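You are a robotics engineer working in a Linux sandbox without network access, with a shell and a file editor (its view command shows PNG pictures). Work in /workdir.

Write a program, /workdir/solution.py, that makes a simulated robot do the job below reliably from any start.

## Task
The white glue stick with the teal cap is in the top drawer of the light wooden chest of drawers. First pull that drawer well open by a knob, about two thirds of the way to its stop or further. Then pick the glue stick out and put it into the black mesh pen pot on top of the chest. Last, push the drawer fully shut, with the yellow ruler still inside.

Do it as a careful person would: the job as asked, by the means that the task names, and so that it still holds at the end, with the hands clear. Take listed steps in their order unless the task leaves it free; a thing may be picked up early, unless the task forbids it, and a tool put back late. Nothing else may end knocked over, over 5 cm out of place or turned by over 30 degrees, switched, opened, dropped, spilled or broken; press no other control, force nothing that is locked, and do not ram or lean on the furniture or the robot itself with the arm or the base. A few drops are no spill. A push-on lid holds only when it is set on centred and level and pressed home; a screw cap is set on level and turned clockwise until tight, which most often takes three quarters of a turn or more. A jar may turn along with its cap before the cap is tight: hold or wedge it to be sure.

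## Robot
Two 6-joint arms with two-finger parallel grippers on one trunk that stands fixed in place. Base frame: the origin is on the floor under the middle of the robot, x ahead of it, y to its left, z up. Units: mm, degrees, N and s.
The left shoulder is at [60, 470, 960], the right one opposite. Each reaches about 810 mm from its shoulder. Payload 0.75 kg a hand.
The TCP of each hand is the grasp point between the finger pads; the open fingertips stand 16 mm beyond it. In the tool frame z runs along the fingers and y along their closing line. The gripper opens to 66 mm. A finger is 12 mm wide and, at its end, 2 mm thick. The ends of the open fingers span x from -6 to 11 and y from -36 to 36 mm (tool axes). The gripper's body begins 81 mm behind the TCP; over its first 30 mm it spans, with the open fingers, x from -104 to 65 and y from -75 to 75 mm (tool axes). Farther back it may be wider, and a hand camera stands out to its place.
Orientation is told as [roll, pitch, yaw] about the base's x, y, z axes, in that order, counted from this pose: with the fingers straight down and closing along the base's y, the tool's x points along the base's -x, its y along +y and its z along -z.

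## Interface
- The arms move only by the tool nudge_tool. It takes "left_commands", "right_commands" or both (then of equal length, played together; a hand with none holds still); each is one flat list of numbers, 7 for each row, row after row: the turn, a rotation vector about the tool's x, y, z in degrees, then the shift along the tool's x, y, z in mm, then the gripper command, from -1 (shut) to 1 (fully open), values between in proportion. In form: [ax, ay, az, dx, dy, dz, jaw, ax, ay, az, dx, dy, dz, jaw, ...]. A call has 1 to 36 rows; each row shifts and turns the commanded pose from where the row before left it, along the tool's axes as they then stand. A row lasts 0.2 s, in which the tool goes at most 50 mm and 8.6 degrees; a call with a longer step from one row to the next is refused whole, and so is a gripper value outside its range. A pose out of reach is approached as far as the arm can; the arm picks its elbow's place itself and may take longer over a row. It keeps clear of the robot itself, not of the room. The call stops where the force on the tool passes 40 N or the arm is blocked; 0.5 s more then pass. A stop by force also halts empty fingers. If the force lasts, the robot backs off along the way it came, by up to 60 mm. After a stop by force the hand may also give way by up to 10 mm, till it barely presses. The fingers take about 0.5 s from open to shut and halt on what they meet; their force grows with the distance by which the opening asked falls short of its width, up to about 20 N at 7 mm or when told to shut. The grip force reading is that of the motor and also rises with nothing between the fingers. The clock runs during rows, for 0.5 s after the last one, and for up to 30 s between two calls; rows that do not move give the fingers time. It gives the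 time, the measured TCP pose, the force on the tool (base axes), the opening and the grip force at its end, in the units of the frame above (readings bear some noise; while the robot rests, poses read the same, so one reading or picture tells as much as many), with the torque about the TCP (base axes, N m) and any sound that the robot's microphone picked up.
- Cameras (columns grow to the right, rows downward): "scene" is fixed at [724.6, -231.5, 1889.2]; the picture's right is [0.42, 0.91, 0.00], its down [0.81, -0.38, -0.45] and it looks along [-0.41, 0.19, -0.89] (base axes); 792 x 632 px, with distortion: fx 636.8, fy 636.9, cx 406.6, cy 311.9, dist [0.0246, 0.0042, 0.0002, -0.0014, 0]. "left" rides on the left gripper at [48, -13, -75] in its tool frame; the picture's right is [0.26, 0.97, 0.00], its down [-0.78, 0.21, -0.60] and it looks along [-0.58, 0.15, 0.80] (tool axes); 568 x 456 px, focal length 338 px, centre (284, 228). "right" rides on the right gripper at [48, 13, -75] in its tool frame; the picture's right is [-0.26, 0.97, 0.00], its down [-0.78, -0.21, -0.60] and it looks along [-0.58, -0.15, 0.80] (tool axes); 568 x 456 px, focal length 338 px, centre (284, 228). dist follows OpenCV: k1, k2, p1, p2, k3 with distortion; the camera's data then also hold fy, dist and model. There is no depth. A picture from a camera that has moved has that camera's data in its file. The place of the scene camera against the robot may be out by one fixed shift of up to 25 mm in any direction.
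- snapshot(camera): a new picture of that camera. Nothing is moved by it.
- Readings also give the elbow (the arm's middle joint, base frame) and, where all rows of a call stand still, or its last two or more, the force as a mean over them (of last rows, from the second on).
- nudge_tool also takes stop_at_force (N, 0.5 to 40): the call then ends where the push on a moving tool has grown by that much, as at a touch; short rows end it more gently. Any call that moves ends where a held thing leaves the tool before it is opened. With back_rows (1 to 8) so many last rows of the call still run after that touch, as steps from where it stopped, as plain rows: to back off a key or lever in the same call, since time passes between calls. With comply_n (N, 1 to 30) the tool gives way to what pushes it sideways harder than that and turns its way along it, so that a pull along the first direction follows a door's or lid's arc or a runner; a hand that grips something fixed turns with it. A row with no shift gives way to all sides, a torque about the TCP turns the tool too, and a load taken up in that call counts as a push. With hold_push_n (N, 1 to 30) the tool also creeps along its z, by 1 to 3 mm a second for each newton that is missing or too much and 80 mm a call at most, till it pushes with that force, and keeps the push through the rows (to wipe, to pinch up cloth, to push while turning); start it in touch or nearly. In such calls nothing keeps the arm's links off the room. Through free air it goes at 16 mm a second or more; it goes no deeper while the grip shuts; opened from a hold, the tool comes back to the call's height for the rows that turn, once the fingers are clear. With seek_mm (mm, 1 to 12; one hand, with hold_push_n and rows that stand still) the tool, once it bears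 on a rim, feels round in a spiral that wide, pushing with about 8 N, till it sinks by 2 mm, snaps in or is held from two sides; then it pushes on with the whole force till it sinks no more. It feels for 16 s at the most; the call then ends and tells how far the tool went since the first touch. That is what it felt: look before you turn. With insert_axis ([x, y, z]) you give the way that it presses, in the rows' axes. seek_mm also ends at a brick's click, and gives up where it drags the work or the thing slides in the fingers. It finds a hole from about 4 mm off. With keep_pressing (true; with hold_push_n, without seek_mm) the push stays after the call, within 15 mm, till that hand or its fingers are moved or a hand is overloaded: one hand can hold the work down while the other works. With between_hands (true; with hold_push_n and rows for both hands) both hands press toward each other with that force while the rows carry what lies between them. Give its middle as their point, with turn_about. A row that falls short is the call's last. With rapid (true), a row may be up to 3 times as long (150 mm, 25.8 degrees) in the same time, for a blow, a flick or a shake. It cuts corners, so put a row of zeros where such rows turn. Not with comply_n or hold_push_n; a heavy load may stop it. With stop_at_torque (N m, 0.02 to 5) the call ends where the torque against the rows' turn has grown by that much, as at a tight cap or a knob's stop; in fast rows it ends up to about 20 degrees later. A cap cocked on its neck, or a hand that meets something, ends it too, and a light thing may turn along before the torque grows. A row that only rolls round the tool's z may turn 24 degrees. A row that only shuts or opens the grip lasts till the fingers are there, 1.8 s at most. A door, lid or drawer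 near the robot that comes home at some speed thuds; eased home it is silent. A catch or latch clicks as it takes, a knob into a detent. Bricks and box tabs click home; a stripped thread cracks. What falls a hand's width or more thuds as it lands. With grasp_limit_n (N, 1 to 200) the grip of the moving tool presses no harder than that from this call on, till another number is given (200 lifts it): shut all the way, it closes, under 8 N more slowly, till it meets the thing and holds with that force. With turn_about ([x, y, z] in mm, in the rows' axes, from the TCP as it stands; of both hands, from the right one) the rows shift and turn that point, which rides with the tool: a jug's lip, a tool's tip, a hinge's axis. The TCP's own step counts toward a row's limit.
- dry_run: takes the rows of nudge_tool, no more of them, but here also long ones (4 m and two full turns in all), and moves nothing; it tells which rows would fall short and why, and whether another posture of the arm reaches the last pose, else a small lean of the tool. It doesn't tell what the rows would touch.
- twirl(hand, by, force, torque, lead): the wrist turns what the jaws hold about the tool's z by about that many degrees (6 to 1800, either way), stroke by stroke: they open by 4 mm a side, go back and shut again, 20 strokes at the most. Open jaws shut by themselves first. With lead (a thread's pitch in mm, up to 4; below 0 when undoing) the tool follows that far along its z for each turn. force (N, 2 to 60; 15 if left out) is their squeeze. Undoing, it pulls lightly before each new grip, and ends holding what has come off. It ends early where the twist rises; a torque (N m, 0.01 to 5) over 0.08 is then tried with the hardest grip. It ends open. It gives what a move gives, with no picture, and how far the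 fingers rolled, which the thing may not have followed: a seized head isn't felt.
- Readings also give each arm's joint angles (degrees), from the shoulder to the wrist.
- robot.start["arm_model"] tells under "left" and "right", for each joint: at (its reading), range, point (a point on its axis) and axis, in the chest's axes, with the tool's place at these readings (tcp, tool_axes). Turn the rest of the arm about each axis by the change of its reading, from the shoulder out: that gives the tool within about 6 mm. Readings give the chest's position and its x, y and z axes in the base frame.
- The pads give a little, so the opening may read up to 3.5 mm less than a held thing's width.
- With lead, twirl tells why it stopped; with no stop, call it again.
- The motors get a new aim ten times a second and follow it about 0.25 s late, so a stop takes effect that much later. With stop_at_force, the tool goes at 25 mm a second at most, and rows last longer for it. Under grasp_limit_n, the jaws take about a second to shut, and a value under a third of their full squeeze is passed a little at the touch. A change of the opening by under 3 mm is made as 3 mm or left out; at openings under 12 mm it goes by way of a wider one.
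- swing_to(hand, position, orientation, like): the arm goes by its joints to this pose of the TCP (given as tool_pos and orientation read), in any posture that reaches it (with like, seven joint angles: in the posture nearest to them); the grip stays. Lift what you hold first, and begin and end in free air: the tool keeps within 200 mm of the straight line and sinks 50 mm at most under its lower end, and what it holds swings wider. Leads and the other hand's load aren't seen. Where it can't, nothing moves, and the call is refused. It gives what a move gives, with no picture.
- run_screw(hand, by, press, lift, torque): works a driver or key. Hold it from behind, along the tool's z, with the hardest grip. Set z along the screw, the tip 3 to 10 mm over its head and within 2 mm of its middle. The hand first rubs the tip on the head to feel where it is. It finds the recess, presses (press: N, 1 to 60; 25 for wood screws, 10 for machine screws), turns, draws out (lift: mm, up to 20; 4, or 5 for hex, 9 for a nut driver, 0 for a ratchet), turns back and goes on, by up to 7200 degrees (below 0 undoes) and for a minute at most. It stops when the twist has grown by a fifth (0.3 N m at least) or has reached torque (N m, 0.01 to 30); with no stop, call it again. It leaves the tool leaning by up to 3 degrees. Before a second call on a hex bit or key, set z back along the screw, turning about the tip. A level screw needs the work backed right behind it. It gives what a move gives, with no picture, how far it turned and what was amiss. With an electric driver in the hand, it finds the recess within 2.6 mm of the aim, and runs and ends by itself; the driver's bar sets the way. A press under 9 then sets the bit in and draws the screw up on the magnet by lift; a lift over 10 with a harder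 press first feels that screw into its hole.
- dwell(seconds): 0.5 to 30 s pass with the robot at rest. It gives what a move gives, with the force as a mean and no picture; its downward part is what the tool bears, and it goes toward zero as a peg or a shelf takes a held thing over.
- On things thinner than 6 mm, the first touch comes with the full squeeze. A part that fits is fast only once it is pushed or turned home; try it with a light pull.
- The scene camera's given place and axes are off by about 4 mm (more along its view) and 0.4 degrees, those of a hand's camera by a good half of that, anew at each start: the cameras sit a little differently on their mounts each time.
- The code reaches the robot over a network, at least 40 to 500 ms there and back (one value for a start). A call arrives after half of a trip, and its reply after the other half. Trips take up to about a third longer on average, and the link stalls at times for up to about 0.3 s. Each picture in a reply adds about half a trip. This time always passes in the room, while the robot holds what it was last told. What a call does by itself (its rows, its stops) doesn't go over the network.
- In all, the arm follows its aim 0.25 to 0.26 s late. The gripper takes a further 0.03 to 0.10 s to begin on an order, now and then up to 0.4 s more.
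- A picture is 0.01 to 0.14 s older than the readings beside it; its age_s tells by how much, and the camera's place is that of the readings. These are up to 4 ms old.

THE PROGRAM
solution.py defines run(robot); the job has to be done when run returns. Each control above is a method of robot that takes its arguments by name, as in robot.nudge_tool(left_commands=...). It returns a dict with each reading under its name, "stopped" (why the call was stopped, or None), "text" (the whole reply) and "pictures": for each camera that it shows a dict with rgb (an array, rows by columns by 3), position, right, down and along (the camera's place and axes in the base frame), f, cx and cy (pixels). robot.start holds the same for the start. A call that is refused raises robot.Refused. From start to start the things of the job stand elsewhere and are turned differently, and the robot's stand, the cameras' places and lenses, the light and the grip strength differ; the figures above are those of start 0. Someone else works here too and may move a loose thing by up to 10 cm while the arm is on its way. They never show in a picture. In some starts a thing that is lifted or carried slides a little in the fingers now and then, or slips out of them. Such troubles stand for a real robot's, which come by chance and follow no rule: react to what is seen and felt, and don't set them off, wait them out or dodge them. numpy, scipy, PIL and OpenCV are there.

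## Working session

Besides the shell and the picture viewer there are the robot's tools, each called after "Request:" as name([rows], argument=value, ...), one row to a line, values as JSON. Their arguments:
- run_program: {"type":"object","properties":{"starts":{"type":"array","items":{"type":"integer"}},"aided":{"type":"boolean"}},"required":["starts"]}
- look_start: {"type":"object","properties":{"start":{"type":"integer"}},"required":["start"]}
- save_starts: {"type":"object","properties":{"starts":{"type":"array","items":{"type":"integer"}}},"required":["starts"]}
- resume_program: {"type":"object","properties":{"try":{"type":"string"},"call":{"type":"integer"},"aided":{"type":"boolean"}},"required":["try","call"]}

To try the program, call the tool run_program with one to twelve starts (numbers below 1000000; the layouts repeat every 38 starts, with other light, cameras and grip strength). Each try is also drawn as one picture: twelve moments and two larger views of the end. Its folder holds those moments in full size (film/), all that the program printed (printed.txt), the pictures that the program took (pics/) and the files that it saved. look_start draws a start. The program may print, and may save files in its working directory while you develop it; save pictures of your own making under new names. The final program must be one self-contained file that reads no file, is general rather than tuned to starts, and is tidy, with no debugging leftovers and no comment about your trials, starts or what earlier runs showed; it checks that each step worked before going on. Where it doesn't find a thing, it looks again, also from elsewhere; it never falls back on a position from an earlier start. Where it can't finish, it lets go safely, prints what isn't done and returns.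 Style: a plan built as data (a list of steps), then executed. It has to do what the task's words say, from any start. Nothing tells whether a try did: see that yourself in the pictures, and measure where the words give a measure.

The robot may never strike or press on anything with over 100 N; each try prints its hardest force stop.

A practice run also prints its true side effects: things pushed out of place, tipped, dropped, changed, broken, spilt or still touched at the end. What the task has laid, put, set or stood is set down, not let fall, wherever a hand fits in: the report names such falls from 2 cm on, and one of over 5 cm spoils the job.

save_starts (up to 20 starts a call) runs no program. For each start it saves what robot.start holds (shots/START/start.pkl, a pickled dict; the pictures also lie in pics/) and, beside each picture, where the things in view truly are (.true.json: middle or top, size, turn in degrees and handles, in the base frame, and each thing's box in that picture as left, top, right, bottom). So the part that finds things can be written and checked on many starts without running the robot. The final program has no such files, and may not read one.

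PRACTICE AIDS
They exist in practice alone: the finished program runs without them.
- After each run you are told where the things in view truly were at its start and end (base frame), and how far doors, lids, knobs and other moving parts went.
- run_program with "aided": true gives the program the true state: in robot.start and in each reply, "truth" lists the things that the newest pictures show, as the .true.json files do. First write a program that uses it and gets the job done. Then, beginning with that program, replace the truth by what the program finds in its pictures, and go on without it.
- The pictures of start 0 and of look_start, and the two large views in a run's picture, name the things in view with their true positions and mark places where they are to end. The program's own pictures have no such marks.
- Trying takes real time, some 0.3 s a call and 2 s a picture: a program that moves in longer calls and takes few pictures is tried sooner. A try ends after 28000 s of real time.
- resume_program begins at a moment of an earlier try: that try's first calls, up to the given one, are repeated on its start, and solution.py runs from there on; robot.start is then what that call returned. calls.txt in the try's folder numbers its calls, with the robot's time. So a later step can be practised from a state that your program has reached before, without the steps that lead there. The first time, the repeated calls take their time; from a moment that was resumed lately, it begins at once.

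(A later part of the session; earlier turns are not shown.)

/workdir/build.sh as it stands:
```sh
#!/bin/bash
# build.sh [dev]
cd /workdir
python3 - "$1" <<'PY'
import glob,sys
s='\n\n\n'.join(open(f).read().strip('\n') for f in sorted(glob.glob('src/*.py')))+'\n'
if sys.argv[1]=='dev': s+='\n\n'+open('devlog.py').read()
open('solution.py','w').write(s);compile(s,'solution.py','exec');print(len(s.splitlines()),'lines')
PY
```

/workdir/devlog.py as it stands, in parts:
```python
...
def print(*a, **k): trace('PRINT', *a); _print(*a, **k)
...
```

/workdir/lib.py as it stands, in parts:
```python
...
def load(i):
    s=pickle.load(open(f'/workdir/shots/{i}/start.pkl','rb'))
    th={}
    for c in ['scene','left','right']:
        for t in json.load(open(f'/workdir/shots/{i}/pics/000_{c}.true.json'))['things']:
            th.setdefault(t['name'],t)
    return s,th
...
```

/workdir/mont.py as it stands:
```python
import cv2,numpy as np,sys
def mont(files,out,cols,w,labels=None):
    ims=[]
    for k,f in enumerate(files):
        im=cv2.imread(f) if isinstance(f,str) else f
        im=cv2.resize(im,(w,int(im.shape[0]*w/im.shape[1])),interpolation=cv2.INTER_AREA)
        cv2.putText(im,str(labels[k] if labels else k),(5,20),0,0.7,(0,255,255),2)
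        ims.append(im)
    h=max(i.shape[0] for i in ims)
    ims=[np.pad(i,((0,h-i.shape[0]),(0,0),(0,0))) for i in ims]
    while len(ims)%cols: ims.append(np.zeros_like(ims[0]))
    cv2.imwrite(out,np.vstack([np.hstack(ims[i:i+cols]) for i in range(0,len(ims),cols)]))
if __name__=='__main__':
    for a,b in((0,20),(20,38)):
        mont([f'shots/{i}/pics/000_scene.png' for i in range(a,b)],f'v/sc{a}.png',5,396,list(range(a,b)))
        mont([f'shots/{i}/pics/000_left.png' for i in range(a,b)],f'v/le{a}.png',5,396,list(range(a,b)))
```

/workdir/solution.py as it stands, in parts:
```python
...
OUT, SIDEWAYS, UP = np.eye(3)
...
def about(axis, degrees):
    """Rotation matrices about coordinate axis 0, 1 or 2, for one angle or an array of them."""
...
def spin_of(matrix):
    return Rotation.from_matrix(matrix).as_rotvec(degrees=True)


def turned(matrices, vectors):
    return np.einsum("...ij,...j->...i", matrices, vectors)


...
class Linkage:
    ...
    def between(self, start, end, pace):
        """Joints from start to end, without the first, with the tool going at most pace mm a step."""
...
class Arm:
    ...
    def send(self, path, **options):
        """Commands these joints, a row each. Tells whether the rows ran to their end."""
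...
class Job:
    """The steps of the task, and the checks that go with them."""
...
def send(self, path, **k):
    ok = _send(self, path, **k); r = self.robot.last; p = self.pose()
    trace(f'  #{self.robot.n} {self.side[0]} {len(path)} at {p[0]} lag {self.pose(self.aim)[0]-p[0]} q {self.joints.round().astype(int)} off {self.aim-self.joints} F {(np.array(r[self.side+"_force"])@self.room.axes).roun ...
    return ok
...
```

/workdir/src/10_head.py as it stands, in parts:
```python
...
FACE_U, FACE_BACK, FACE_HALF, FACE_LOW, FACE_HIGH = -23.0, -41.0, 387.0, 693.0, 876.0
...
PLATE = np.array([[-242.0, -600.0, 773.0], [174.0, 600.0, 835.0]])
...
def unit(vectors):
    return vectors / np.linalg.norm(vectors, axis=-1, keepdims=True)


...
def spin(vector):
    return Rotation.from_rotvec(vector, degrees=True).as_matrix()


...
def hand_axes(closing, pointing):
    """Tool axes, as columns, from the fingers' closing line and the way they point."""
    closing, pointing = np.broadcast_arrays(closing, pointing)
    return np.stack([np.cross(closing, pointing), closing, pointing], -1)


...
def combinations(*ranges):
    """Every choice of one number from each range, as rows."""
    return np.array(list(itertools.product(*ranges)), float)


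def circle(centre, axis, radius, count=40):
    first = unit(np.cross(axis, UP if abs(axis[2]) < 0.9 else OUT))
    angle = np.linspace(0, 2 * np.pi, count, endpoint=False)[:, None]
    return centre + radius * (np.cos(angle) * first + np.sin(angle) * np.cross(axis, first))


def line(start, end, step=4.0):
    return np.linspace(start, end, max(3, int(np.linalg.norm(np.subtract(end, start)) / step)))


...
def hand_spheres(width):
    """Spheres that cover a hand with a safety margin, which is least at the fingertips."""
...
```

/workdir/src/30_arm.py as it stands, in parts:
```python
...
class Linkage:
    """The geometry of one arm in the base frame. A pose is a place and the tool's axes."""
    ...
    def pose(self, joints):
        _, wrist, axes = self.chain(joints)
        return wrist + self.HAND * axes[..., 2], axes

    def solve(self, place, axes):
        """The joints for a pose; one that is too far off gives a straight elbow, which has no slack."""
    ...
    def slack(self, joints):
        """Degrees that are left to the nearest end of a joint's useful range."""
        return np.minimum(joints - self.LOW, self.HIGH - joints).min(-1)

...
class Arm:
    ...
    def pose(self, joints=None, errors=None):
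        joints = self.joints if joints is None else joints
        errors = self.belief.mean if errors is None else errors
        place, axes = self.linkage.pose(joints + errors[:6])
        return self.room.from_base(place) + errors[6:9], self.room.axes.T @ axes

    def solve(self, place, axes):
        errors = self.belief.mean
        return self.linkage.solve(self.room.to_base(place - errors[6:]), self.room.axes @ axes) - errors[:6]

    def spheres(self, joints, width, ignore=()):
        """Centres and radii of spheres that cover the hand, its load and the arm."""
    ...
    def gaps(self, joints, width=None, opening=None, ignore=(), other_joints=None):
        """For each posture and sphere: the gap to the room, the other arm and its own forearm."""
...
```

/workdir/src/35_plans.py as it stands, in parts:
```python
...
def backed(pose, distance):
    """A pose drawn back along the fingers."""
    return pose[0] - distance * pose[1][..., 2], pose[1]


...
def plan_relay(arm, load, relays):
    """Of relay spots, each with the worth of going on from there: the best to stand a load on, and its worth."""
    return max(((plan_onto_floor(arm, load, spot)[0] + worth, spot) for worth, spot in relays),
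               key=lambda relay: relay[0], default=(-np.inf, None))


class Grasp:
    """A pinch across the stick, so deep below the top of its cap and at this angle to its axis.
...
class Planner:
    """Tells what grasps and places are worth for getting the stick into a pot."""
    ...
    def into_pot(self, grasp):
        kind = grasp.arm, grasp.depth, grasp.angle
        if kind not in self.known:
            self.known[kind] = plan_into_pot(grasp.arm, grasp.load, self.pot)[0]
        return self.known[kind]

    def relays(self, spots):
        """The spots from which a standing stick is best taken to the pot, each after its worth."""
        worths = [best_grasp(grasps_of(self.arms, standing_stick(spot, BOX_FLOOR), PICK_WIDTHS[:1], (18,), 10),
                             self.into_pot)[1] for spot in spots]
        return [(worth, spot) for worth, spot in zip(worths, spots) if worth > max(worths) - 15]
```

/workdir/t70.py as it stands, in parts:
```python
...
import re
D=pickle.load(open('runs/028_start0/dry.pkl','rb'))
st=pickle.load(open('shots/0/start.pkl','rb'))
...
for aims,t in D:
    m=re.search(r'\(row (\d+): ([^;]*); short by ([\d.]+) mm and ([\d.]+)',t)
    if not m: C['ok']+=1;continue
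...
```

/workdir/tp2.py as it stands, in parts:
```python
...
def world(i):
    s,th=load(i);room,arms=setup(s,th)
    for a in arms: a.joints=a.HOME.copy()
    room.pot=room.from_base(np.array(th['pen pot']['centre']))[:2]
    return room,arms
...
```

Request:
run_program(starts=[10,18,25,29,32,33], aided=true)

```text
start 10: the program ran to its end; ended at 387 s after 135 calls; force stops 4, the hardest at 40 N; side effects: none; picture: runs/030_start10/film.png
truly, at the start (base frame, mm): top chest drawer middle [853.0, 146.0, 767.0], slid to 0.0 (shut 0.0, open 343.0); pen pot middle [707.0, 158.0, 949.0], turned -95.0 degrees
truly, at the end (base frame, mm): top chest drawer middle [610.0, -97.0, 767.0], slid to 343.0 (shut 0.0, open 343.0); glue stick middle [512.0, -6.0, 743.0], turned 85.0 degrees; pen pot middle [707.0, 158.0, 949.0], turned -95.0 degrees
truly, parts that move: top chest drawer slides from 0 (shut) to 343 (open) mm: 0 at the start, 0 to 343 on the way, 343 at the end; desk fan speed dial turns from 0 (shut) to 120 (open) degrees: 0 at the start, 0 to 0 on the way, 0 at the end; dial turns from 0 (shut) to 355 (open) degrees: 0 at the start, 0 to 0 on the way, 0 at the end; second chest drawer slides from 0 (shut) to 343 (open) mm: 0 at the start, 0 to 0 on the way, 0 at the end; desk fan vanes turns from 0 (shut) to 180 (open) degrees: 0 at the start, 0 to 0 on the way, 0 at the end
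put the glue stick into the pen pot: it slipped out of the fingers
pick the glue stick out: there is no room for the hand round it
pick the glue stick out: there is no room for the hand round it
pick the glue stick out: there is no room for the hand round it
pick the glue stick out: there is no room for the hand round it
pick the glue stick out: there is no room for the hand round it
Not done: pick the glue stick out; put the glue stick into the pen pot; push the drawer fully shut; take the hands clear

start 18: the program ran to its end; ended at 274 s after 100 calls; force stops 1, the hardest at 40 N; side effects: none; picture: runs/030_start18/film.png
truly, at the start (base frame, mm): top chest drawer middle [888.0, 181.0, 767.0], slid to 0.0 (shut 0.0, open 343.0); pen pot middle [658.0, 252.0, 949.0], turned -123.0 degrees
truly, at the end (base frame, mm): top chest drawer middle [646.0, -61.0, 767.0], slid to 343.0 (shut 0.0, open 343.0); glue stick middle [425.0, 76.0, 743.0], turned 130.0 degrees; pen pot middle [658.0, 252.0, 949.0], turned -123.0 degrees
truly, parts that move: top chest drawer slides from 0 (shut) to 343 (open) mm: 0 at the start, 0 to 343 on the way, 343 at the end; desk fan speed dial turns from 0 (shut) to 120 (open) degrees: 0 at the start, 0 to 0 on the way, 0 at the end; dial turns from 0 (shut) to 355 (open) degrees: 0 at the start, 0 to 0 on the way, 0 at the end; second chest drawer slides from 0 (shut) to 343 (open) mm: 0 at the start, 0 to 0 on the way, 0 at the end; desk fan vanes turns from 0 (shut) to 180 (open) degrees: 0 at the start, 0 to 0 on the way, 0 at the end
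put the glue stick into the pen pot: it slipped out of the fingers
pick the glue stick out: there is no room for the hand round it
pick the glue stick out: there is no room for the hand round it
pick the glue stick out: there is no room for the hand round it
pick the glue stick out: there is no room for the hand round it
pick the glue stick out: there is no room for the hand round it
Not done: pick the glue stick out; put the glue stick into the pen pot; push the drawer fully shut; take the hands clear

start 25: the program ran to its end; ended at 252 s after 106 calls; force stops 2, the hardest at 40 N; side effects: none; picture: runs/030_start25/film.png
truly, at the start (base frame, mm): top chest drawer middle [853.0, 146.0, 767.0], slid to 0.0 (shut 0.0, open 343.0); pen pot middle [585.0, 250.0, 949.0], turned 13.0 degrees
truly, at the end (base frame, mm): top chest drawer middle [610.0, -97.0, 767.0], slid to 343.0 (shut 0.0, open 343.0); glue stick middle [525.0, 116.0, 743.0], turned -119.0 degrees; pen pot middle [585.0, 250.0, 949.0], turned 13.0 degrees
truly, parts that move: top chest drawer slides from 0 (shut) to 343 (open) mm: 0 at the start, 0 to 343 on the way, 343 at the end; desk fan speed dial turns from 0 (shut) to 120 (open) degrees: 0 at the start, 0 to 0 on the way, 0 at the end; dial turns from 0 (shut) to 355 (open) degrees: 0 at the start, 0 to 0 on the way, 0 at the end; second chest drawer slides from 0 (shut) to 343 (open) mm: 0 at the start, 0 to 0 on the way, 0 at the end; desk fan vanes turns from 0 (shut) to 180 (open) degrees: 0 at the start, 0 to 0 on the way, 0 at the end
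put the glue stick into the pen pot: it slipped out of the fingers
pick the glue stick out: there is no room for the hand round it
pick the glue stick out: there is no room for the hand round it
pick the glue stick out: there is no room for the hand round it
pick the glue stick out: there is no room for the hand round it
pick the glue stick out: there is no room for the hand round it
Not done: pick the glue stick out; put the glue stick into the pen pot; push the drawer fully shut; take the hands clear

start 29: the program ran to its end; ended at 298 s after 102 calls; force stops 1, the hardest at 40 N; side effects: none; picture: runs/030_start29/film.png
truly, at the start (base frame, mm): top chest drawer middle [853.0, 217.0, 767.0], slid to 0.0 (shut 0.0, open 343.0); pen pot middle [722.0, 194.0, 949.0], turned -47.0 degrees; desk fan vanes middle [736.0, 411.0, 1165.0], turned to 0.0 degrees (shut 0.0, open 180.0)
truly, at the end (base frame, mm): top chest drawer middle [610.0, -26.0, 767.0], slid to 343.0 (shut 0.0, open 343.0); glue stick middle [554.0, -76.0, 743.0], turned -107.0 degrees; pen pot middle [722.0, 194.0, 949.0], turned -47.0 degrees; desk fan vanes middle [736.0, 411.0, 1165.0], turned to 0.0 degrees (shut 0.0, open 180.0)
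truly, parts that move: top chest drawer slides from 0 (shut) to 343 (open) mm: 0 at the start, 0 to 343 on the way, 343 at the end; desk fan vanes turns from 0 (shut) to 180 (open) degrees: 0 at the start, 0 to 0 on the way, 0 at the end; desk fan speed dial turns from 0 (shut) to 120 (open) degrees: 0 at the start, 0 to 0 on the way, 0 at the end; dial turns from 0 (shut) to 355 (open) degrees: 0 at the start, 0 to 0 on the way, 0 at the end; second chest drawer slides from 0 (shut) to 343 (open) mm: 0 at the start, 0 to 0 on the way, 0 at the end
put the glue stick into the pen pot: it slipped out of the fingers
pick the glue stick out: it is no longer where it was
pick the glue stick out: there is no room for the hand round it
pick the glue stick out: there is no room for the hand round it
pick the glue stick out: there is no room for the hand round it
pick the glue stick out: there is no room for the hand round it
Not done: pick the glue stick out; put the glue stick into the pen pot; push the drawer fully shut; take the hands clear

start 32: the program ran to its end; ended at 267 s after 104 calls; force stops 2, the hardest at 40 N; side effects: none; picture: runs/030_start32/film.png
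truly, at the start (base frame, mm): top chest drawer middle [924.0, 146.0, 767.0], slid to 0.0 (shut 0.0, open 343.0); pen pot middle [709.0, 243.0, 949.0], turned 15.0 degrees
truly, at the end (base frame, mm): top chest drawer middle [924.0, 146.0, 767.0], slid to -0.0 (shut 0.0, open 343.0); glue stick middle [674.0, 285.0, 952.0], turned -180.0 degrees; pen pot middle [682.0, 286.0, 949.0], turned 15.0 degrees
truly, parts that move: top chest drawer slides from 0 (shut) to 343 (open) mm: 0 at the start, 0 to 279 on the way, -0 at the end; desk fan speed dial turns from 0 (shut) to 120 (open) degrees: 0 at the start, 0 to 0 on the way, 0 at the end; dial turns from 0 (shut) to 355 (open) degrees: 0 at the start, 0 to 0 on the way, 0 at the end; second chest drawer slides from 0 (shut) to 343 (open) mm: 0 at the start, 0 to 0 on the way, 0 at the end; desk fan vanes turns from 0 (shut) to 180 (open) degrees: 0 at the start, 0 to 0 on the way, 0 at the end
pick the glue stick out: it slipped out of the fingers
Done.

start 33: the program ran to its end; ended at 276 s after 114 calls; force stops 6, the hardest at 40 N; side effects: none; picture: runs/030_start33/film.png
truly, at the start (base frame, mm): top chest drawer middle [853.0, 146.0, 767.0], slid to 0.0 (shut 0.0, open 343.0); pen pot middle [588.0, 243.0, 949.0], turned -40.0 degrees
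truly, at the end (base frame, mm): top chest drawer middle [853.0, 146.0, 767.0], slid to -0.0 (shut 0.0, open 343.0); glue stick middle [593.0, 243.0, 952.0], turned -22.0 degrees; pen pot middle [588.0, 243.0, 949.0], turned -40.0 degrees
truly, parts that move: top chest drawer slides from 0 (shut) to 343 (open) mm: 0 at the start, 0 to 277.4 on the way, -0 at the end; desk fan speed dial turns from 0 (shut) to 120 (open) degrees: 0 at the start, 0 to 0 on the way, 0 at the end; dial turns from 0 (shut) to 355 (open) degrees: 0 at the start, 0 to 0 on the way, 0 at the end; desk fan vanes turns from 0 (shut) to 180 (open) degrees: 0 at the start, 0 to 0 on the way, 0 at the end; second chest drawer slides from 0 (shut) to 343 (open) mm: 0 at the start, 0 to 0 on the way, 0 at the end
pick the glue stick out: it slipped out of the fingers
Done.
```

```bash
cd /workdir && for s in 10 18 25 29; do echo == $s; awk '/SABOT/{f=1} f' runs/030_start$s/trace.txt | grep -E "stick (True|False)|^. (choose|take|pull_to)|PRINT|SOUND" | cut -c1-170 | head -12; done; cat tp2.py; cat tp1.py | head -30
```

```text
== 10
PRINT put the glue stick into the pen pot: it slipped out of the fingers
     stick True [ 115.7 -132.5  741.9] true (array([ 111.7, -133.6,  743. ]), 90)
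> choose_grasp [[[83.3, -96.4, 741.9], [148.1, -168.6, 741.9]]]
< choose_grasp [None, -inf] cpu 0.5
> choose_grasp [[[146.7, -96.4, 741.9], [211.5, -168.6, 741.9]]]
< choose_grasp [None, -inf] cpu 0.5
> pull_to [343.0]
     stick True [ 183.3 -131.4  741.8] true (array([ 178.2, -133.6,  743. ]), 90)
> choose_grasp [[[150.9, -95.3, 741.8], [215.6, -167.5, 741.8]]]
< choose_grasp [None, -inf] cpu 0.4
     stick True [ 176.6 -127.8  741.8] true (array([ 178.2, -133.6,  743. ]), 90)
PRINT pick the glue stick out: there is no room for the hand round it
== 18
PRINT put the glue stick into the pen pot: it slipped out of the fingers
     stick True [ 165.6 -252.7  742.2] true (array([ 164. , -253.1,  743. ]), 90)
> choose_grasp [[[213.7, -259.2, 742.2], [117.5, -246.2, 742.2]]]
< choose_grasp [None, -inf] cpu 0.9
> choose_grasp [[[280.1, -259.2, 742.2], [184.0, -246.2, 742.2]]]
< choose_grasp [None, -inf] cpu 1.1
> pull_to [343.0]
     stick True [ 234.4 -255.6  742.2] true (array([ 231.9, -253.1,  743. ]), 90)
> choose_grasp [[[282.6, -260.6, 742.2], [186.2, -250.5, 742.2]]]
< choose_grasp [None, -inf] cpu 1.1
     stick True [ 233.6 -257.   745.1] true (array([ 231.9, -253.1,  743. ]), 90)
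PRINT pick the glue stick out: there is no room for the hand round it
== 25
PRINT put the glue stick into the pen pot: it slipped out of the fingers
     stick True [  12.7 -210.   742.3] true (array([  12. , -210.7,  743. ]), 90)
> choose_grasp [[[2.5, -162.6, 742.3], [23.0, -257.4, 742.3]]]
< choose_grasp [None, -inf] cpu 0.4
> choose_grasp [[[71.2, -162.6, 742.3], [91.7, -257.4, 742.3]]]
< choose_grasp [None, -inf] cpu 0.4
> pull_to [343.0]
     stick True [  82.6 -210.3  742.3] true (array([  82.7, -210.7,  743. ]), 90)
> choose_grasp [[[72.6, -162.9, 742.3], [92.6, -257.8, 742.3]]]
< choose_grasp [None, -inf] cpu 0.5
     stick True [  83.1 -211.4  741.5] true (array([  82.7, -210.7,  743. ]), 90)
PRINT pick the glue stick out: there is no room for the hand round it
== 29
PRINT put the glue stick into the pen pot: it slipped out of the fingers
     stick True [174.5  14.4 778.8] true (array([180. ,  -4.6, 743. ]), 90)
> choose_grasp [[[174.5, 14.4, 827.3], [174.5, 14.4, 730.3]]]
< choose_grasp [None, -inf] cpu 0.6
> choose_grasp [[[241.0, 14.4, 827.3], [241.0, 14.4, 730.3]]]
< choose_grasp [None, -inf] cpu 3.9
> pull_to [343.0]
     stick True [240.2  15.9 778.8] true (array([247.8,  -4.6, 743. ]), 90)
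> choose_grasp [[[240.2, 15.9, 827.3], [240.2, 15.9, 730.3]]]
< choose_grasp ['Grasp(right w52.0 d13 a15 z[-2.6 -0.2 -9.7] -26)', -106.1] cpu 5.5
> take ['Grasp(right w52.0 d13 a15 z[-2.6 -0.2 -9.7] -26)']
     stick False [240.2  15.9 778.8] true (array([247.8,  -4.6, 743. ]), 90)
from dv import *
S={0:(-225,-80),1:(-330,-234),2:(-252,-69),3:(-92,10),4:(-164,-171),5:(-170,-257),6:(-131,-262),7:(-128,-207),8:(-126,-220),9:(-138,-146),10:(-146,-128),11:(-166,-118),12:(-130,-331),13:(-98,-161),14:(-266,-280),15:(-276,-327),16:(-224,-232),17:(-105,-258),18:(-100,-272),19:(-83,-319),20:(-205,-297),21:(-122,-278),22:(-199,-91),23:(-136,-58),24:(-229,-106),25:(-228,-237),26:(-222,-226),27:(-244,-174),28:(-290,-167),29:(-220,-177),30:(-119,-174),31:(-220,-297),32:(-165,-175),33:(-162,-218),34:(-109,-261),35:(-266,-196),36:(-69,-157),37:(-172,-285)}
W={1:227,2:227,21:227,8:327,9:327,16:327,22:327,34:327,36:327}
def world(i):
    s,th=load(i);room,arms=setup(s,th)
    for a in arms: a.joints=a.HOME.copy()
    room.pot=room.from_base(np.array(th['pen pot']['centre']))[:2]
    return room,arms
def show(g,room):
    if not g: return 'NONE'
    a=g.arm;p=g.pose(room.stick);w,r=plan_release(a,g.load(room.stick),room.pot);l=g.load(room.stick);foot=r[0]+r[1]@l[1];d=r[1]@unit(l[1]-l[0])
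    return f"{a.side[0]} {g.worth:.0f} d{g.depth} tilt {np.degrees(np.arccos(-g.axes[2,2])):.0f}{'+' if g.axes[2,0]>0 else '-'} cl {a.clearance(a.solve(*p),PICK_WIDTH,ignore=['stick']):.0f} | rel {w:.0f} fall {foot[2]-905:.0f} lean {np.degrees(np.arccos(-d[2])):.0f} cl {a.clearance(a.solve(*r),RELEASE_WIDTH,ignore=['stick']):.0f} el {a.solve(*above_rim(r))[2]:.0f}"
if __name__=='__main__':
  for i in map(int,sys.argv[1:]):
    room,arms=world(i);out=f'{i}'
    for t in sorted({min(260,W.get(i,343)),min(325,W.get(i,343)-15*(i not in(1,2,21)))}):
        room.opening=t;room.stick=standing_stick(np.add(S[i],(t,0)),BOX_FLOOR);t0=time.time()
        g=plan_grasp(arms,room.stick,room.pot,t);out+=f'  [{t}] {show(g,room)} {time.time()-t0:.0f}s'
        if g and g.worth>-22: break
    print(out,flush=True)
from dv import *
for i in map(int,sys.argv[1:]) if len(sys.argv)>1 else (0,1,2,3,4,7,8,9,10,12,15,20,28):
    s,th=load(i);o,u,v=frame(th);t0=time.time()
    j=Job(Fake(s));j.room.origin,j.room.axes=o,np.column_stack([u,v,[0,0,1]])
    for a in j.arms: a.joints=a.HOME
    j.arms[i==28].checked=True
    w=j.widest_opening();out=[]
    for goal in (min(265,w-3),0):
        for k in range(4):
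            if abs(j.room.opening-goal)<1: break
            try: arm,knob,axes,reach=j.plan_stroke(goal)
            except Failure as e: out.append(str(e));break
            out.append(f'{arm.side[0]}{knob} lean{np.degrees(np.arccos(-axes[0,2])):.0f} z{axes[:,2].round(1)} cam{"up" if axes[2,0]>0 else "dn"} ->{reach:.0f}');j.room.opening=reach;arm.checked=True
    print(i,th['top chest drawer']['handles'][0],w,out,round(time.time()-t0,1),flush=True)
```

```bash
cd /workdir && cat > tl1.py <<'E'
from tp2 import *
room,arms=world(int(sys.argv[1]));room.opening=float(sys.argv[2])
room.stick=np.array(eval(sys.argv[3]))
P=Planner(arms,room.pot);print(room.pot)
spots=[np.array(s) for s in combinations(np.arange(room.opening + FACE_BACK - 70, 40, -35), range(-270, 271, 45))]
R=P.relays(spots);print([(round(w),s.tolist()) for w,s in R])
for a in arms:
  for d in (13,28,50):
    o=''
    for ang in (-90,-80,-70,-60,-50,-40,40,50,60,70,80,90):
        g=Grasp(a,41.,d,ang,room.stick)
        o+=f' {ang}:{g.worth:.0f}/{P.into_pot(g):.0f}/{plan_relay(a,g.load,R)[0]:.0f}'.replace('-inf','x')
    print(a.side[0],d,o)
E
OMP_NUM_THREADS=1 python3 tl1.py 18 275 "[[213.7, -259.2, 742.2], [117.5, -246.2, 742.2]]"; OMP_NUM_THREADS=1 python3 tl1.py 10 275 "[[83.3, -96.4, 741.9], [148.1, -168.6, 741.9]]"
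```

```text
[ -57.3 -212.8]
[(-22, [164.0, -270.0]), (-21, [164.0, -225.0]), (-21, [164.0, -180.0]), (-22, [164.0, -135.0]), (-24, [129.0, -270.0]), (-21, [129.0, -225.0]), (-21, [129.0, -180.0]), (-21, [129.0, -135.0]), (-35, [129.0, -90.0]), (-22, [94.0, -270.0]), (-21, [94.0, -225.0]), (-21, [94.0, -180.0]), (-22, [94.0, -135.0]), (-22, [59.0, -270.0]), (-21, [59.0, -225.0]), (-21, [59.0, -180.0]), (-25, [59.0, -135.0])]
l 13  -90:x/-41/x -80:x/-38/-45 -70:x/-24/-22 -60:x/-20/-21 -50:x/-14/-21 -40:x/-9/-21 40:x/-10/-21 50:x/-15/-21 60:x/-20/-21 70:x/-28/-24 80:x/-39/x 90:x/-48/x
l 28  -90:x/-53/x -80:x/-53/x -70:x/-47/-27 -60:x/-41/-21 -50:x/-39/-21 -40:x/-29/-21 40:x/-30/-21 50:x/-40/-21 60:x/-41/-21 70:x/-48/x 80:x/-52/x 90:x/-53/x
l 50  -90:x/-54/x -80:x/-55/x -70:x/-58/-46 -60:x/-55/-22 -50:x/-56/-21 -40:x/-57/-21 40:x/-55/-21 50:x/-58/-21 60:x/-57/-77 70:x/-56/x 80:x/-55/x 90:x/-54/x
r 13  -90:x/x/x -80:x/x/x -70:x/x/x -60:x/x/x -50:x/x/x -40:x/x/x 40:x/x/x 50:x/x/x 60:x/x/x 70:x/x/x 80:x/x/x 90:x/x/x
r 28  -90:x/x/x -80:x/x/x -70:x/x/x -60:x/x/x -50:x/x/x -40:x/x/x 40:x/x/x 50:x/x/x 60:x/x/x 70:x/x/x 80:x/x/x 90:x/x/x
r 50  -90:x/x/x -80:x/x/x -70:x/x/x -60:x/x/x -50:x/x/x -40:x/x/x 40:x/x/x 50:x/x/x 60:x/x/x 70:x/x/x 80:x/x/x 90:x/x/x
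[ -75.7 -111.7]
[(-49, [164.0, -270.0]), (-46, [164.0, -225.0]), (-39, [164.0, -180.0]), (-38, [164.0, -135.0]), (-41, [164.0, -90.0]), (-52, [129.0, -270.0]), (-49, [129.0, -225.0]), (-40, [129.0, -180.0]), (-39, [129.0, -135.0]), (-40, [129.0, -90.0]), (-50, [94.0, -270.0]), (-46, [94.0, -225.0]), (-44, [94.0, -180.0]), (-41, [94.0, -135.0]), (-43, [94.0, -90.0]), (-46, [59.0, -270.0]), (-44, [59.0, -225.0]), (-39, [59.0, -180.0]), (-38, [59.0, -135.0]), (-42, [59.0, -90.0])]
l 13  -90:x/-41/x -80:x/-38/-46 -70:x/-24/-38 -60:x/-20/-38 -50:x/-17/-38 -40:x/-23/-38 40:x/-23/-38 50:x/-21/-38 60:x/-21/-38 70:x/-29/-40 80:x/-39/x 90:x/-48/x
l 28  -90:x/-54/x -80:x/-53/-70 -70:x/-47/-43 -60:x/-42/-38 -50:x/-41/-38 -40:x/-44/-38 40:x/-45/-38 50:x/-43/-38 60:x/-43/-38 70:x/-48/x 80:x/-52/x 90:x/-54/x
l 50  -90:x/-60/x -80:x/-59/x -70:x/-58/-52 -60:x/-55/-38 -50:x/-56/-38 -40:x/-58/-38 40:x/-58/-38 50:x/-58/-38 60:x/-57/x 70:x/-56/x 80:x/-55/x 90:x/-55/x
r 13  -90:x/x/x -80:x/x/x -70:x/x/x -60:x/x/x -50:x/x/-63 -40:x/x/x 40:x/x/x 50:x/x/x 60:x/x/x 70:x/x/x 80:x/x/x 90:x/x/x
r 28  -90:x/x/x -80:x/x/x -70:x/x/x -60:x/x/x -50:x/x/x -40:x/x/x 40:x/x/x 50:x/x/x 60:x/x/x 70:x/x/x 80:x/x/x 90:x/x/x
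r 50  -90:x/x/x -80:x/x/x -70:x/x/x -60:x/x/x -50:x/x/x -40:x/x/x 40:x/x/x 50:x/x/x 60:x/x/x 70:x/x/x 80:x/x/x 90:x/x/x
```

```bash
cd /workdir && cat > tl2.py <<'E'
from tp2 import *
room,arms=world(18);room.opening=275.
room.stick=st=np.array([[213.7, -259.2, 742.2], [117.5, -246.2, 742.2]])
a=arms[0];g=Grasp(a,41.,13,80,st)
along=unit(st[1]-st[0]);closing=circle(np.zeros(3),along,1,72)
loc,rad=hand_spheres(41.)
for ang in (80,-80,70):
  g.axes=hand_axes(closing,spin(ang*closing)@along)
  p=backed(g.pose(st),6);k=g.axes[:,2,2].argmin();q=a.solve(*p)[k];G=a.gaps(q,41.,ignore=['stick'],other_joints=a.HOME)
  print(p[0][k],g.axes[k][:,2],q,a.linkage.slack(q),G.min(),G.argmin(),loc[min(G.argmin(),len(loc)-1)],a.spheres(q,41.)[0][G.argmin()])
E
OMP_NUM_THREADS=1 python3 tl2.py
```

```text
[ 200.6 -257.4  755.4] [-0.2  0.  -1. ] [ 47.6  50.6  69.9 -11.6  59.1  90.8] 15.449552717097006 -25.353073120117188 102 [   0.    0. -140.] [ 224.7 -260.7  893.3]
[ 205.5 -258.1  754.6] [-0.2  0.  -1. ] [ 48.1  50.6  70.1 -11.6  59.1 -88.6] 15.431740539916895 -27.976280212402344 102 [   0.    0. -140.] [ 229.6 -261.3  892.4]
[ 202.9 -257.7  755.3] [-0.3  0.  -0.9] [ 51.5  51.2  70.6 -23.3  59.9 100.9] 14.786323643894434 -38.11796569824219 100 [   0.  -15. -115.] [ 243.9 -248.1  863.3]
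```

```bash
cd /workdir && grep -l -E "slipped|left the tool" runs/0[012]*/*.txt | head; for f in $(grep -l -E "left the tool" runs/0[012]*/trace.txt runs/0[012]*/printed.txt 2>/dev/null); do echo == $f; grep -B9 -A8 -m1 "left the tool" $f | cut -c1-200; done | head -60; for s in 32 33; do awk '/SABOT/{f=1} f' runs/030_start$s/trace.txt | grep -E "stick (True|False)|^. (choose|take|pull_to)|PRINT|SOUND" | cut -c1-170 | head -3; done
```

```text
runs/006_start4/printed.txt
runs/011_start30/printed.txt
runs/011_start30/trace.txt
runs/017_start0/trace.txt
== runs/011_start30/trace.txt
> widest_opening []
< widest_opening 343.0 cpu 0.0
> drag ['right', np.float64(343.0)]
  #37 r 9 at [243.  200.3 783.2] lag [6.3 3.2 3.7] q [  2  57  85 120  50  34] F [-23.5  13.9  -2.1] w 34.2 20.9 T 92.4
  #38 r 9 at [302.1 200.3 783.4] lag [7.1 3.3 3.5] q [ -4  53  96 119  56  28] F [-22.   13.4  -2.6] w 34.2 21.1 T 94.8
  #39 r 4 at [329.  200.1 783.5] lag [7.8 3.4 3.5] q [ -6  51 101 118  59  26] F [-22.1  14.   -3.2] w 34.2 21.0 T 96.3
  #40 r 4 at [334.8 200.1 783.5] lag [8.  3.4 3.4] q [ -7  51 102 117  59  26] F [-20.7  12.3  -3. ] w 34.2 20.8 T 97.8
  #41 r 13 at [350.7 200.3 783.3] lag [10.1  3.3  3.6] q [ -9  50 104 116  61  25] F [-24.   12.3  -4. ] w 34.2 20.7 T 101.1
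  #42 r 13 at [368.9 200.  781.5] lag [10.   3.5  5.4] q [-11  50 107 115  63  23] F [-22.   12.5  -4.8] w 34.3 20.5 T 104.4
   STOPPED stopped in row 4 (right hand): the held thing left the tool; the commanded pose is now the measured one
  #43 r 13 at [381.1 201.4 777. ] lag [0. 0. 0.] q [-13  50 108 113  63  23] F [ 1.9 -1.3  0.7] w 0.0 16.5 T 106.0
PRINT FAIL the knob slipped out of the fingers
> let_go ['right']
  #44 r 1 at [381.  201.5 777. ] lag [ 0.1 -0.1 -0. ] q [-13  50 108 113  63  23] F [ 0.1 -1.4  1.2] w 0.0 16.5 T 106.9
  #45 r 4 at [381.1 201.2 776.7] lag [-0.1  0.2  0.3] q [-13  50 108 113  63  23] F [-0.3  0.1 -1.2] w 65.5 0.1 T 108.8
  #46 r 7 at [456.9 198.7 788.4] lag [1.4 2.7 9.4] q [-23  45 117 105  68  20] F [ -5.1   8.1 -13.2] w 65.5 0.0 T 110.8
> park ['left']
> park ['right']
== runs/017_start0/trace.txt
  #78 look left scores [21. 21.] err [ 0.2  0.1  0.5 -2.5  0.6 -0.5  7.4 -1.2  1.6] t 343.0+-2.3 true 343.0 jump [ 0.6 -0.4 -0.8] at [ 115.4 -110.   841.4] doubt 6
     stick True [121.  -85.6 777.4] true (array([117.4, -79.2, 779. ]), 0)
  #79 l 7 at [121.  -86.5 816.3] lag [ 3.8 -0.1 -2.2] q [ 43  58  53  22  25 -26] F [  1 -24   4] w 52.0 0 T 272.4
  #80 look left scores [21. 22.] err [ 0.2  0.1  0.5 -2.5  0.7 -0.5  7.4 -1.2  1.5] t 343.0+-2.3 true 343.0 jump [ 0.5 -0.2 -0.5] at [121.4 -86.8 815.8] doubt 6
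     stick True [121.4 -85.9 777.4] true (array([117.4, -79.2, 779. ]), 0)
  #81 l 4 at [121.9 -85.9 815.7] lag [ 3.3 -0.9 -2.1] q [ 43  58  53  23  25 -26] F [ 0 -8  4] w 23.5 20 T 277.2
  #82 look left scores [8. 8.] err [ 0.2  0.1  0.5 -2.5  0.7 -0.5  7.4 -1.2  1.5] t 343.0+-2.3 true 343.0 jump [0. 0. 0.] at [121.9 -85.9 815.7] doubt 6
     load [-6.7 -0.  -5.2] ang -45 -> [-7.8  0.  -6.6] ang -45 centre [122.  -85.1 777.4] tilt 0 true (array([118.8, -79.2, 779. ]), 1)
> withdraw []
   STOPPED stopped in row 8 (left hand): the held thing left the tool; the commanded pose is now the measured one
  #83 l 16 at [ 122.9 -117.4  864.9] lag [0. 0. 0.] q [ 43  47  65  23  25 -26] F [  2 -14  -1] w 0.0 16 T 284.4
PRINT pick the glue stick out: the hand met something
> recover []
  #84 l 1 at [ 122.9 -117.3  865.1] lag [ 0.  -0.1 -0.2] q [ 43  47  65  23  25 -26] F [  0 -12  -2] w 0.0 16 T 285.4
  #85 l 4 at [ 123.  -117.1  865.2] lag [-0.  -0.3 -0.3] q [ 43  47  65  23  25 -27] F [0 7 0] w 36.0 0 T 287.1
> withdraw []
  #86 l 8 at [ 129.2 -165.1  895. ] lag [ 1.5  0.1 15.1] q [ 43  35  81  26  22 -29] F [-2 21 -4] w 36.0 0 T 290.0
  #87 r 1 at [ 620.6   42.  1152.3] lag [-4.   0.2 -1.9] q [ -2 -20  93   1 108  -2] F [-5  4  9] w 66.0 0 T 291.0
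== runs/006_start4/printed.txt
cmd [592.9 220.8 798.2] err [-3.9  0.1 -2.6] [-0.1  0.9  0.6] F [-19.8, 13.6, 7.6] q [41.0, 52.0, 80.0, -79.0, 54.0, 157.0] 33.1 33.5 None 16.4 []
cmd [578.7 206.6 798.2] err [ 8.4 13.7 -1.9] [0.1 0.6 1. ] F [10.5, 9.3, 0.0] q [41.0, 52.0, 80.0, -79.0, 55.0, 157.0] 33.1 33.5 None 17.6 []
[1.7]
cmd [550.4 178.3 798.2] err [10.4 15.6 -2. ] [0.1 0.3 1.3] F [8.1, 10.4, -0.7] q [46.0, 52.0, 80.0, -76.0, 58.0, 158.0] 33.1 32.6 None 19.2 []
[38.7]
cmd [508.  135.9 798.2] err [13.  18.9 -1.7] [0.  0.2 2.1] F [1.7, 19.3, 2.3] q [52.0, 53.0, 78.0, -72.0, 64.0, 159.0] 33.1 32.8 None 21.3 []
[94.8]
cmd [465.6  93.5 798.2] err [15.  21.9 -1.2] [ 0.2 -0.1  2.9] F [-1.0, 25.3, 5.3] q [58.0, 55.0, 74.0, -68.0, 70.0, 159.0] 33.1 32.8 None 23.4 []
[151.1]
cmd [416.1  44.  798.2] err [27.5 27.6  1.4] [-0.2  0.   0.2] F [-1.9, 2.2, 0.5] q [64.0, 56.0, 70.0, -65.0, 73.0, 158.0] 0.0 25.7 stopped in row 4 (left hand): the held thing left the tool; the comma
[156.0]
cmd [416.1  44.  798.2] err [27.5 27.9  1.1] [-0.1  0.1  0. ] F [-5.2, 11.1, 0.8] q [64.0, 56.0, 70.0, -65.0, 73.0, 158.0] 65.9 0.0 None 27.3 []
cmd [377.   25.2 823. ] err [ 27.9  31.9 -13.3] [1.3 0.4 0.1] F [4.1, -5.9, -9.5] q [69.0, 55.0, 70.0, -62.0, 77.0, 157.0] 65.9 0.2 None 28.4 []
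cmd [ 377.    25.2 1023. ] err [ 28.4  28.4 -12.6] [ 1.3  0.3 -0.1] F [1.6, 0.2, -7.2] q [69.0, 38.0, 61.0, -60.0, 90.0, 134.0] 65.9 0.2 None 30.6 []
[{'name': 'top chest drawer', 'centre': [743.0, 106.0, 767.0], 'handles': [[480.0, 128.0, 786.0], [764.0, -156.0, 786.0]], 'moves': 'slides', 'axis': [-0.71, -0.71, 0.0], 'now': 156.0, 'shut_open': [0
cmd [ 380.  150. 1080.] err [24.8 30.2  7.1] [-0.9 -0.6  0.2] F [-15.2, 11.5, -9.0] q [40.0, 19.0, 59.0, 0.0, 101.0, 40.0] 65.9 0.1 None 34.2 []
cmd [ 380.  150. 1080.] err [25.  30.6  7.6] [-0.8 -0.2  0.1] F [-10.6, 8.5, -7.2] q [40.0, 19.0, 58.0, 0.0, 102.0, 40.0] 65.9 0.0 None 35.2 []
cmd [ 380.  100. 1050.] err [27.2 34.6 13.5] [-2.4 -2.5  5.1] F [-0.9, 1.2, 2.7] q [44.0, 43.0, 24.0, 1.0, 125.0, 4.0] 65.9 0.1 None 37.6 []
PRINT pick the glue stick out: it slipped out of the fingers
     stick True [ 123.2 -200.7  778.5] true (array([ 119.9, -199.8,  779. ]), 0)
> choose_grasp [[[123.2, -200.7, 827.0], [123.2, -200.7, 730.0]]]
PRINT pick the glue stick out: it slipped out of the fingers
     stick False None true (array([ 138.6, -248.2,  779. ]), 0)
     stick True [ 140.6 -250.1  777.9] true (array([ 138.6, -248.2,  779. ]), 0)
```

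```bash
cd /workdir && cat > probe5_tail.py <<'E'

import pickle, re
def run(robot):
    job = Job(robot); arm = job.arms[1]; left = job.arms[0]; L = arm.linkage
    left.send(L.between(left.aim, left.HOME, 25))
    out = []
    for yaw, pitch, dx in itertools.product((0, 180, 90, 135, 45), (-30, -15, 0, 15, 30, 45), range(30, 131, 8)):
        best = None
        for y in (-150, -100, -200, -50):
            axes = about(1, pitch) @ about(2, yaw) @ np.diag([-1, 1, -1])
            edge = np.array([174, y, 835.])
            side = about(1, pitch) @ OUT
            ps = edge + dx * side + np.linspace(-60, 140, 21)[:, None] * axes[:, 2]
            q = L.solve(ps, axes)
            if L.slack(q).min() > 0 and np.abs(np.diff(q, axis=0)).max() < 10: best = q; break
        if best is None: continue
        aims = np.vstack([np.linspace(arm.aim, best[0], 15), best[1:]]); places, ax = L.pose(aims); back = np.swapaxes(ax[:-1], 1, 2)
        rows = np.column_stack([spin_of(back @ ax[1:]), turned(back, np.diff(places, axis=0)), np.ones(len(back))])
        try: r = robot.dry_run(right_commands=rows.ravel().tolist())
        except robot.Refused as e: print(e); continue
        out.append((aims, r['text']))
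    pickle.dump(out, open('dry.pkl', 'wb')); print(len(out))
E
./build.sh; cat probe5_tail.py >> solution.py
```

```text
1651 lines
```

Request:
run_program(starts=[0], aided=true)

```text
start 0: the program ran to its end; ended at 109 s after 391 calls; force stops 0; side effects: none; picture: runs/031_start0/film.png
truly, at the start (base frame, mm): top chest drawer middle [818.0, 110.0, 767.0], slid to 0.0 (shut 0.0, open 343.0); pen pot middle [550.0, 218.0, 949.0], turned -105.0 degrees; desk fan vanes middle [701.0, 305.0, 1165.0], turned to 0.0 degrees (shut 0.0, open 180.0)
truly, at the end (base frame, mm): top chest drawer middle [818.0, 110.0, 767.0], slid to 0.0 (shut 0.0, open 343.0); pen pot middle [550.0, 218.0, 949.0], turned -105.0 degrees; desk fan plug middle [634.0, 705.0, 1000.0], turned -45.0 degrees; desk fan vanes middle [701.0, 305.0, 1165.0], turned to 0.0 degrees (shut 0.0, open 180.0)
truly, parts that move: top chest drawer slides from 0 (shut) to 343 (open) mm: 0 at the start, 0 to 0 on the way, 0 at the end; desk fan vanes turns from 0 (shut) to 180 (open) degrees: 0 at the start, 0 to 0 on the way, 0 at the end
390
```

```bash
cd /workdir && cat > t77.py <<'E'
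from dv import *
import re
D=pickle.load(open('runs/028_start0/dry.pkl','rb'))+pickle.load(open('runs/031_start0/dry.pkl','rb'))
L=Linkage('right');poses=[]
for aims,t in D:
    m=re.search(r'\(row (\d+): ([^;]*); short by ([\d.]+) mm and ([\d.]+)',t)
    if not m: poses+=list(aims[-4:]);continue
    row=int(m[1])
    if row>=15 and 'body' in m[2]:
        s=min(1,float(m[3])/10);poses+=[aims[row]*(1-s)+aims[row-1]*s,aims[row-1]]
print(len(poses))
xs,ys,zs=np.arange(-130,100,2.),np.arange(-90,91,3.),np.arange(-230,20,2.)
G=np.stack(np.meshgrid(xs,ys,zs,indexing='ij'),-1).reshape(-1,3).astype(np.float32);idx=np.arange(len(G))
for q in poses:
    p,a=L.pose(q);w=G[idx]@a.T.astype(np.float32)+p.astype(np.float32)
    idx=idx[~((w>PLATE[0])&(w<PLATE[1])).all(1)]
V=np.zeros(len(G),bool);V[idx]=1;V=V.reshape(len(xs),len(ys),len(zs))
loc,rad=hand_spheres(66.)
S=5
im=cv2.resize((V[:,abs(ys)<20].any(1)*90+V.any(1)*70).astype(np.uint8).T,None,fx=2*3,fy=2*3,interpolation=0);im=cv2.cvtColor(im,8)
for c,r in zip(loc,rad): cv2.circle(im,(int((c[0]+131)*3),int((c[2]+231)*3)),int(r*3),(0,255,255),1)
for x in range(-120,100,20): cv2.putText(im,str(x),(int((x+131)*3)-10,12),0,.35,(255,255,255));cv2.line(im,((x+131)*3,14),((x+131)*3,800),(80,40,0))
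for z in range(-220,20,20): cv2.putText(im,str(z),(0,(z+231)*3),0,.35,(255,255,255));cv2.line(im,(0,(z+231)*3),(800,(z+231)*3),(80,40,0))
im2=cv2.resize((V[xs<-60].any(0)*90+V.any(0)*70).astype(np.uint8).T,None,fx=9,fy=6,interpolation=0);im2=cv2.cvtColor(im2,8)
for c,r in zip(loc,rad): cv2.circle(im2,(int((c[1]+91.5)*3),int((c[2]+231)*3)),int(r*3),(0,255,255),1)
cv2.imwrite('v/a.png',np.hstack([im,im2]))
E
OMP_NUM_THREADS=1 python3 t77.py
```

```text
2992
```

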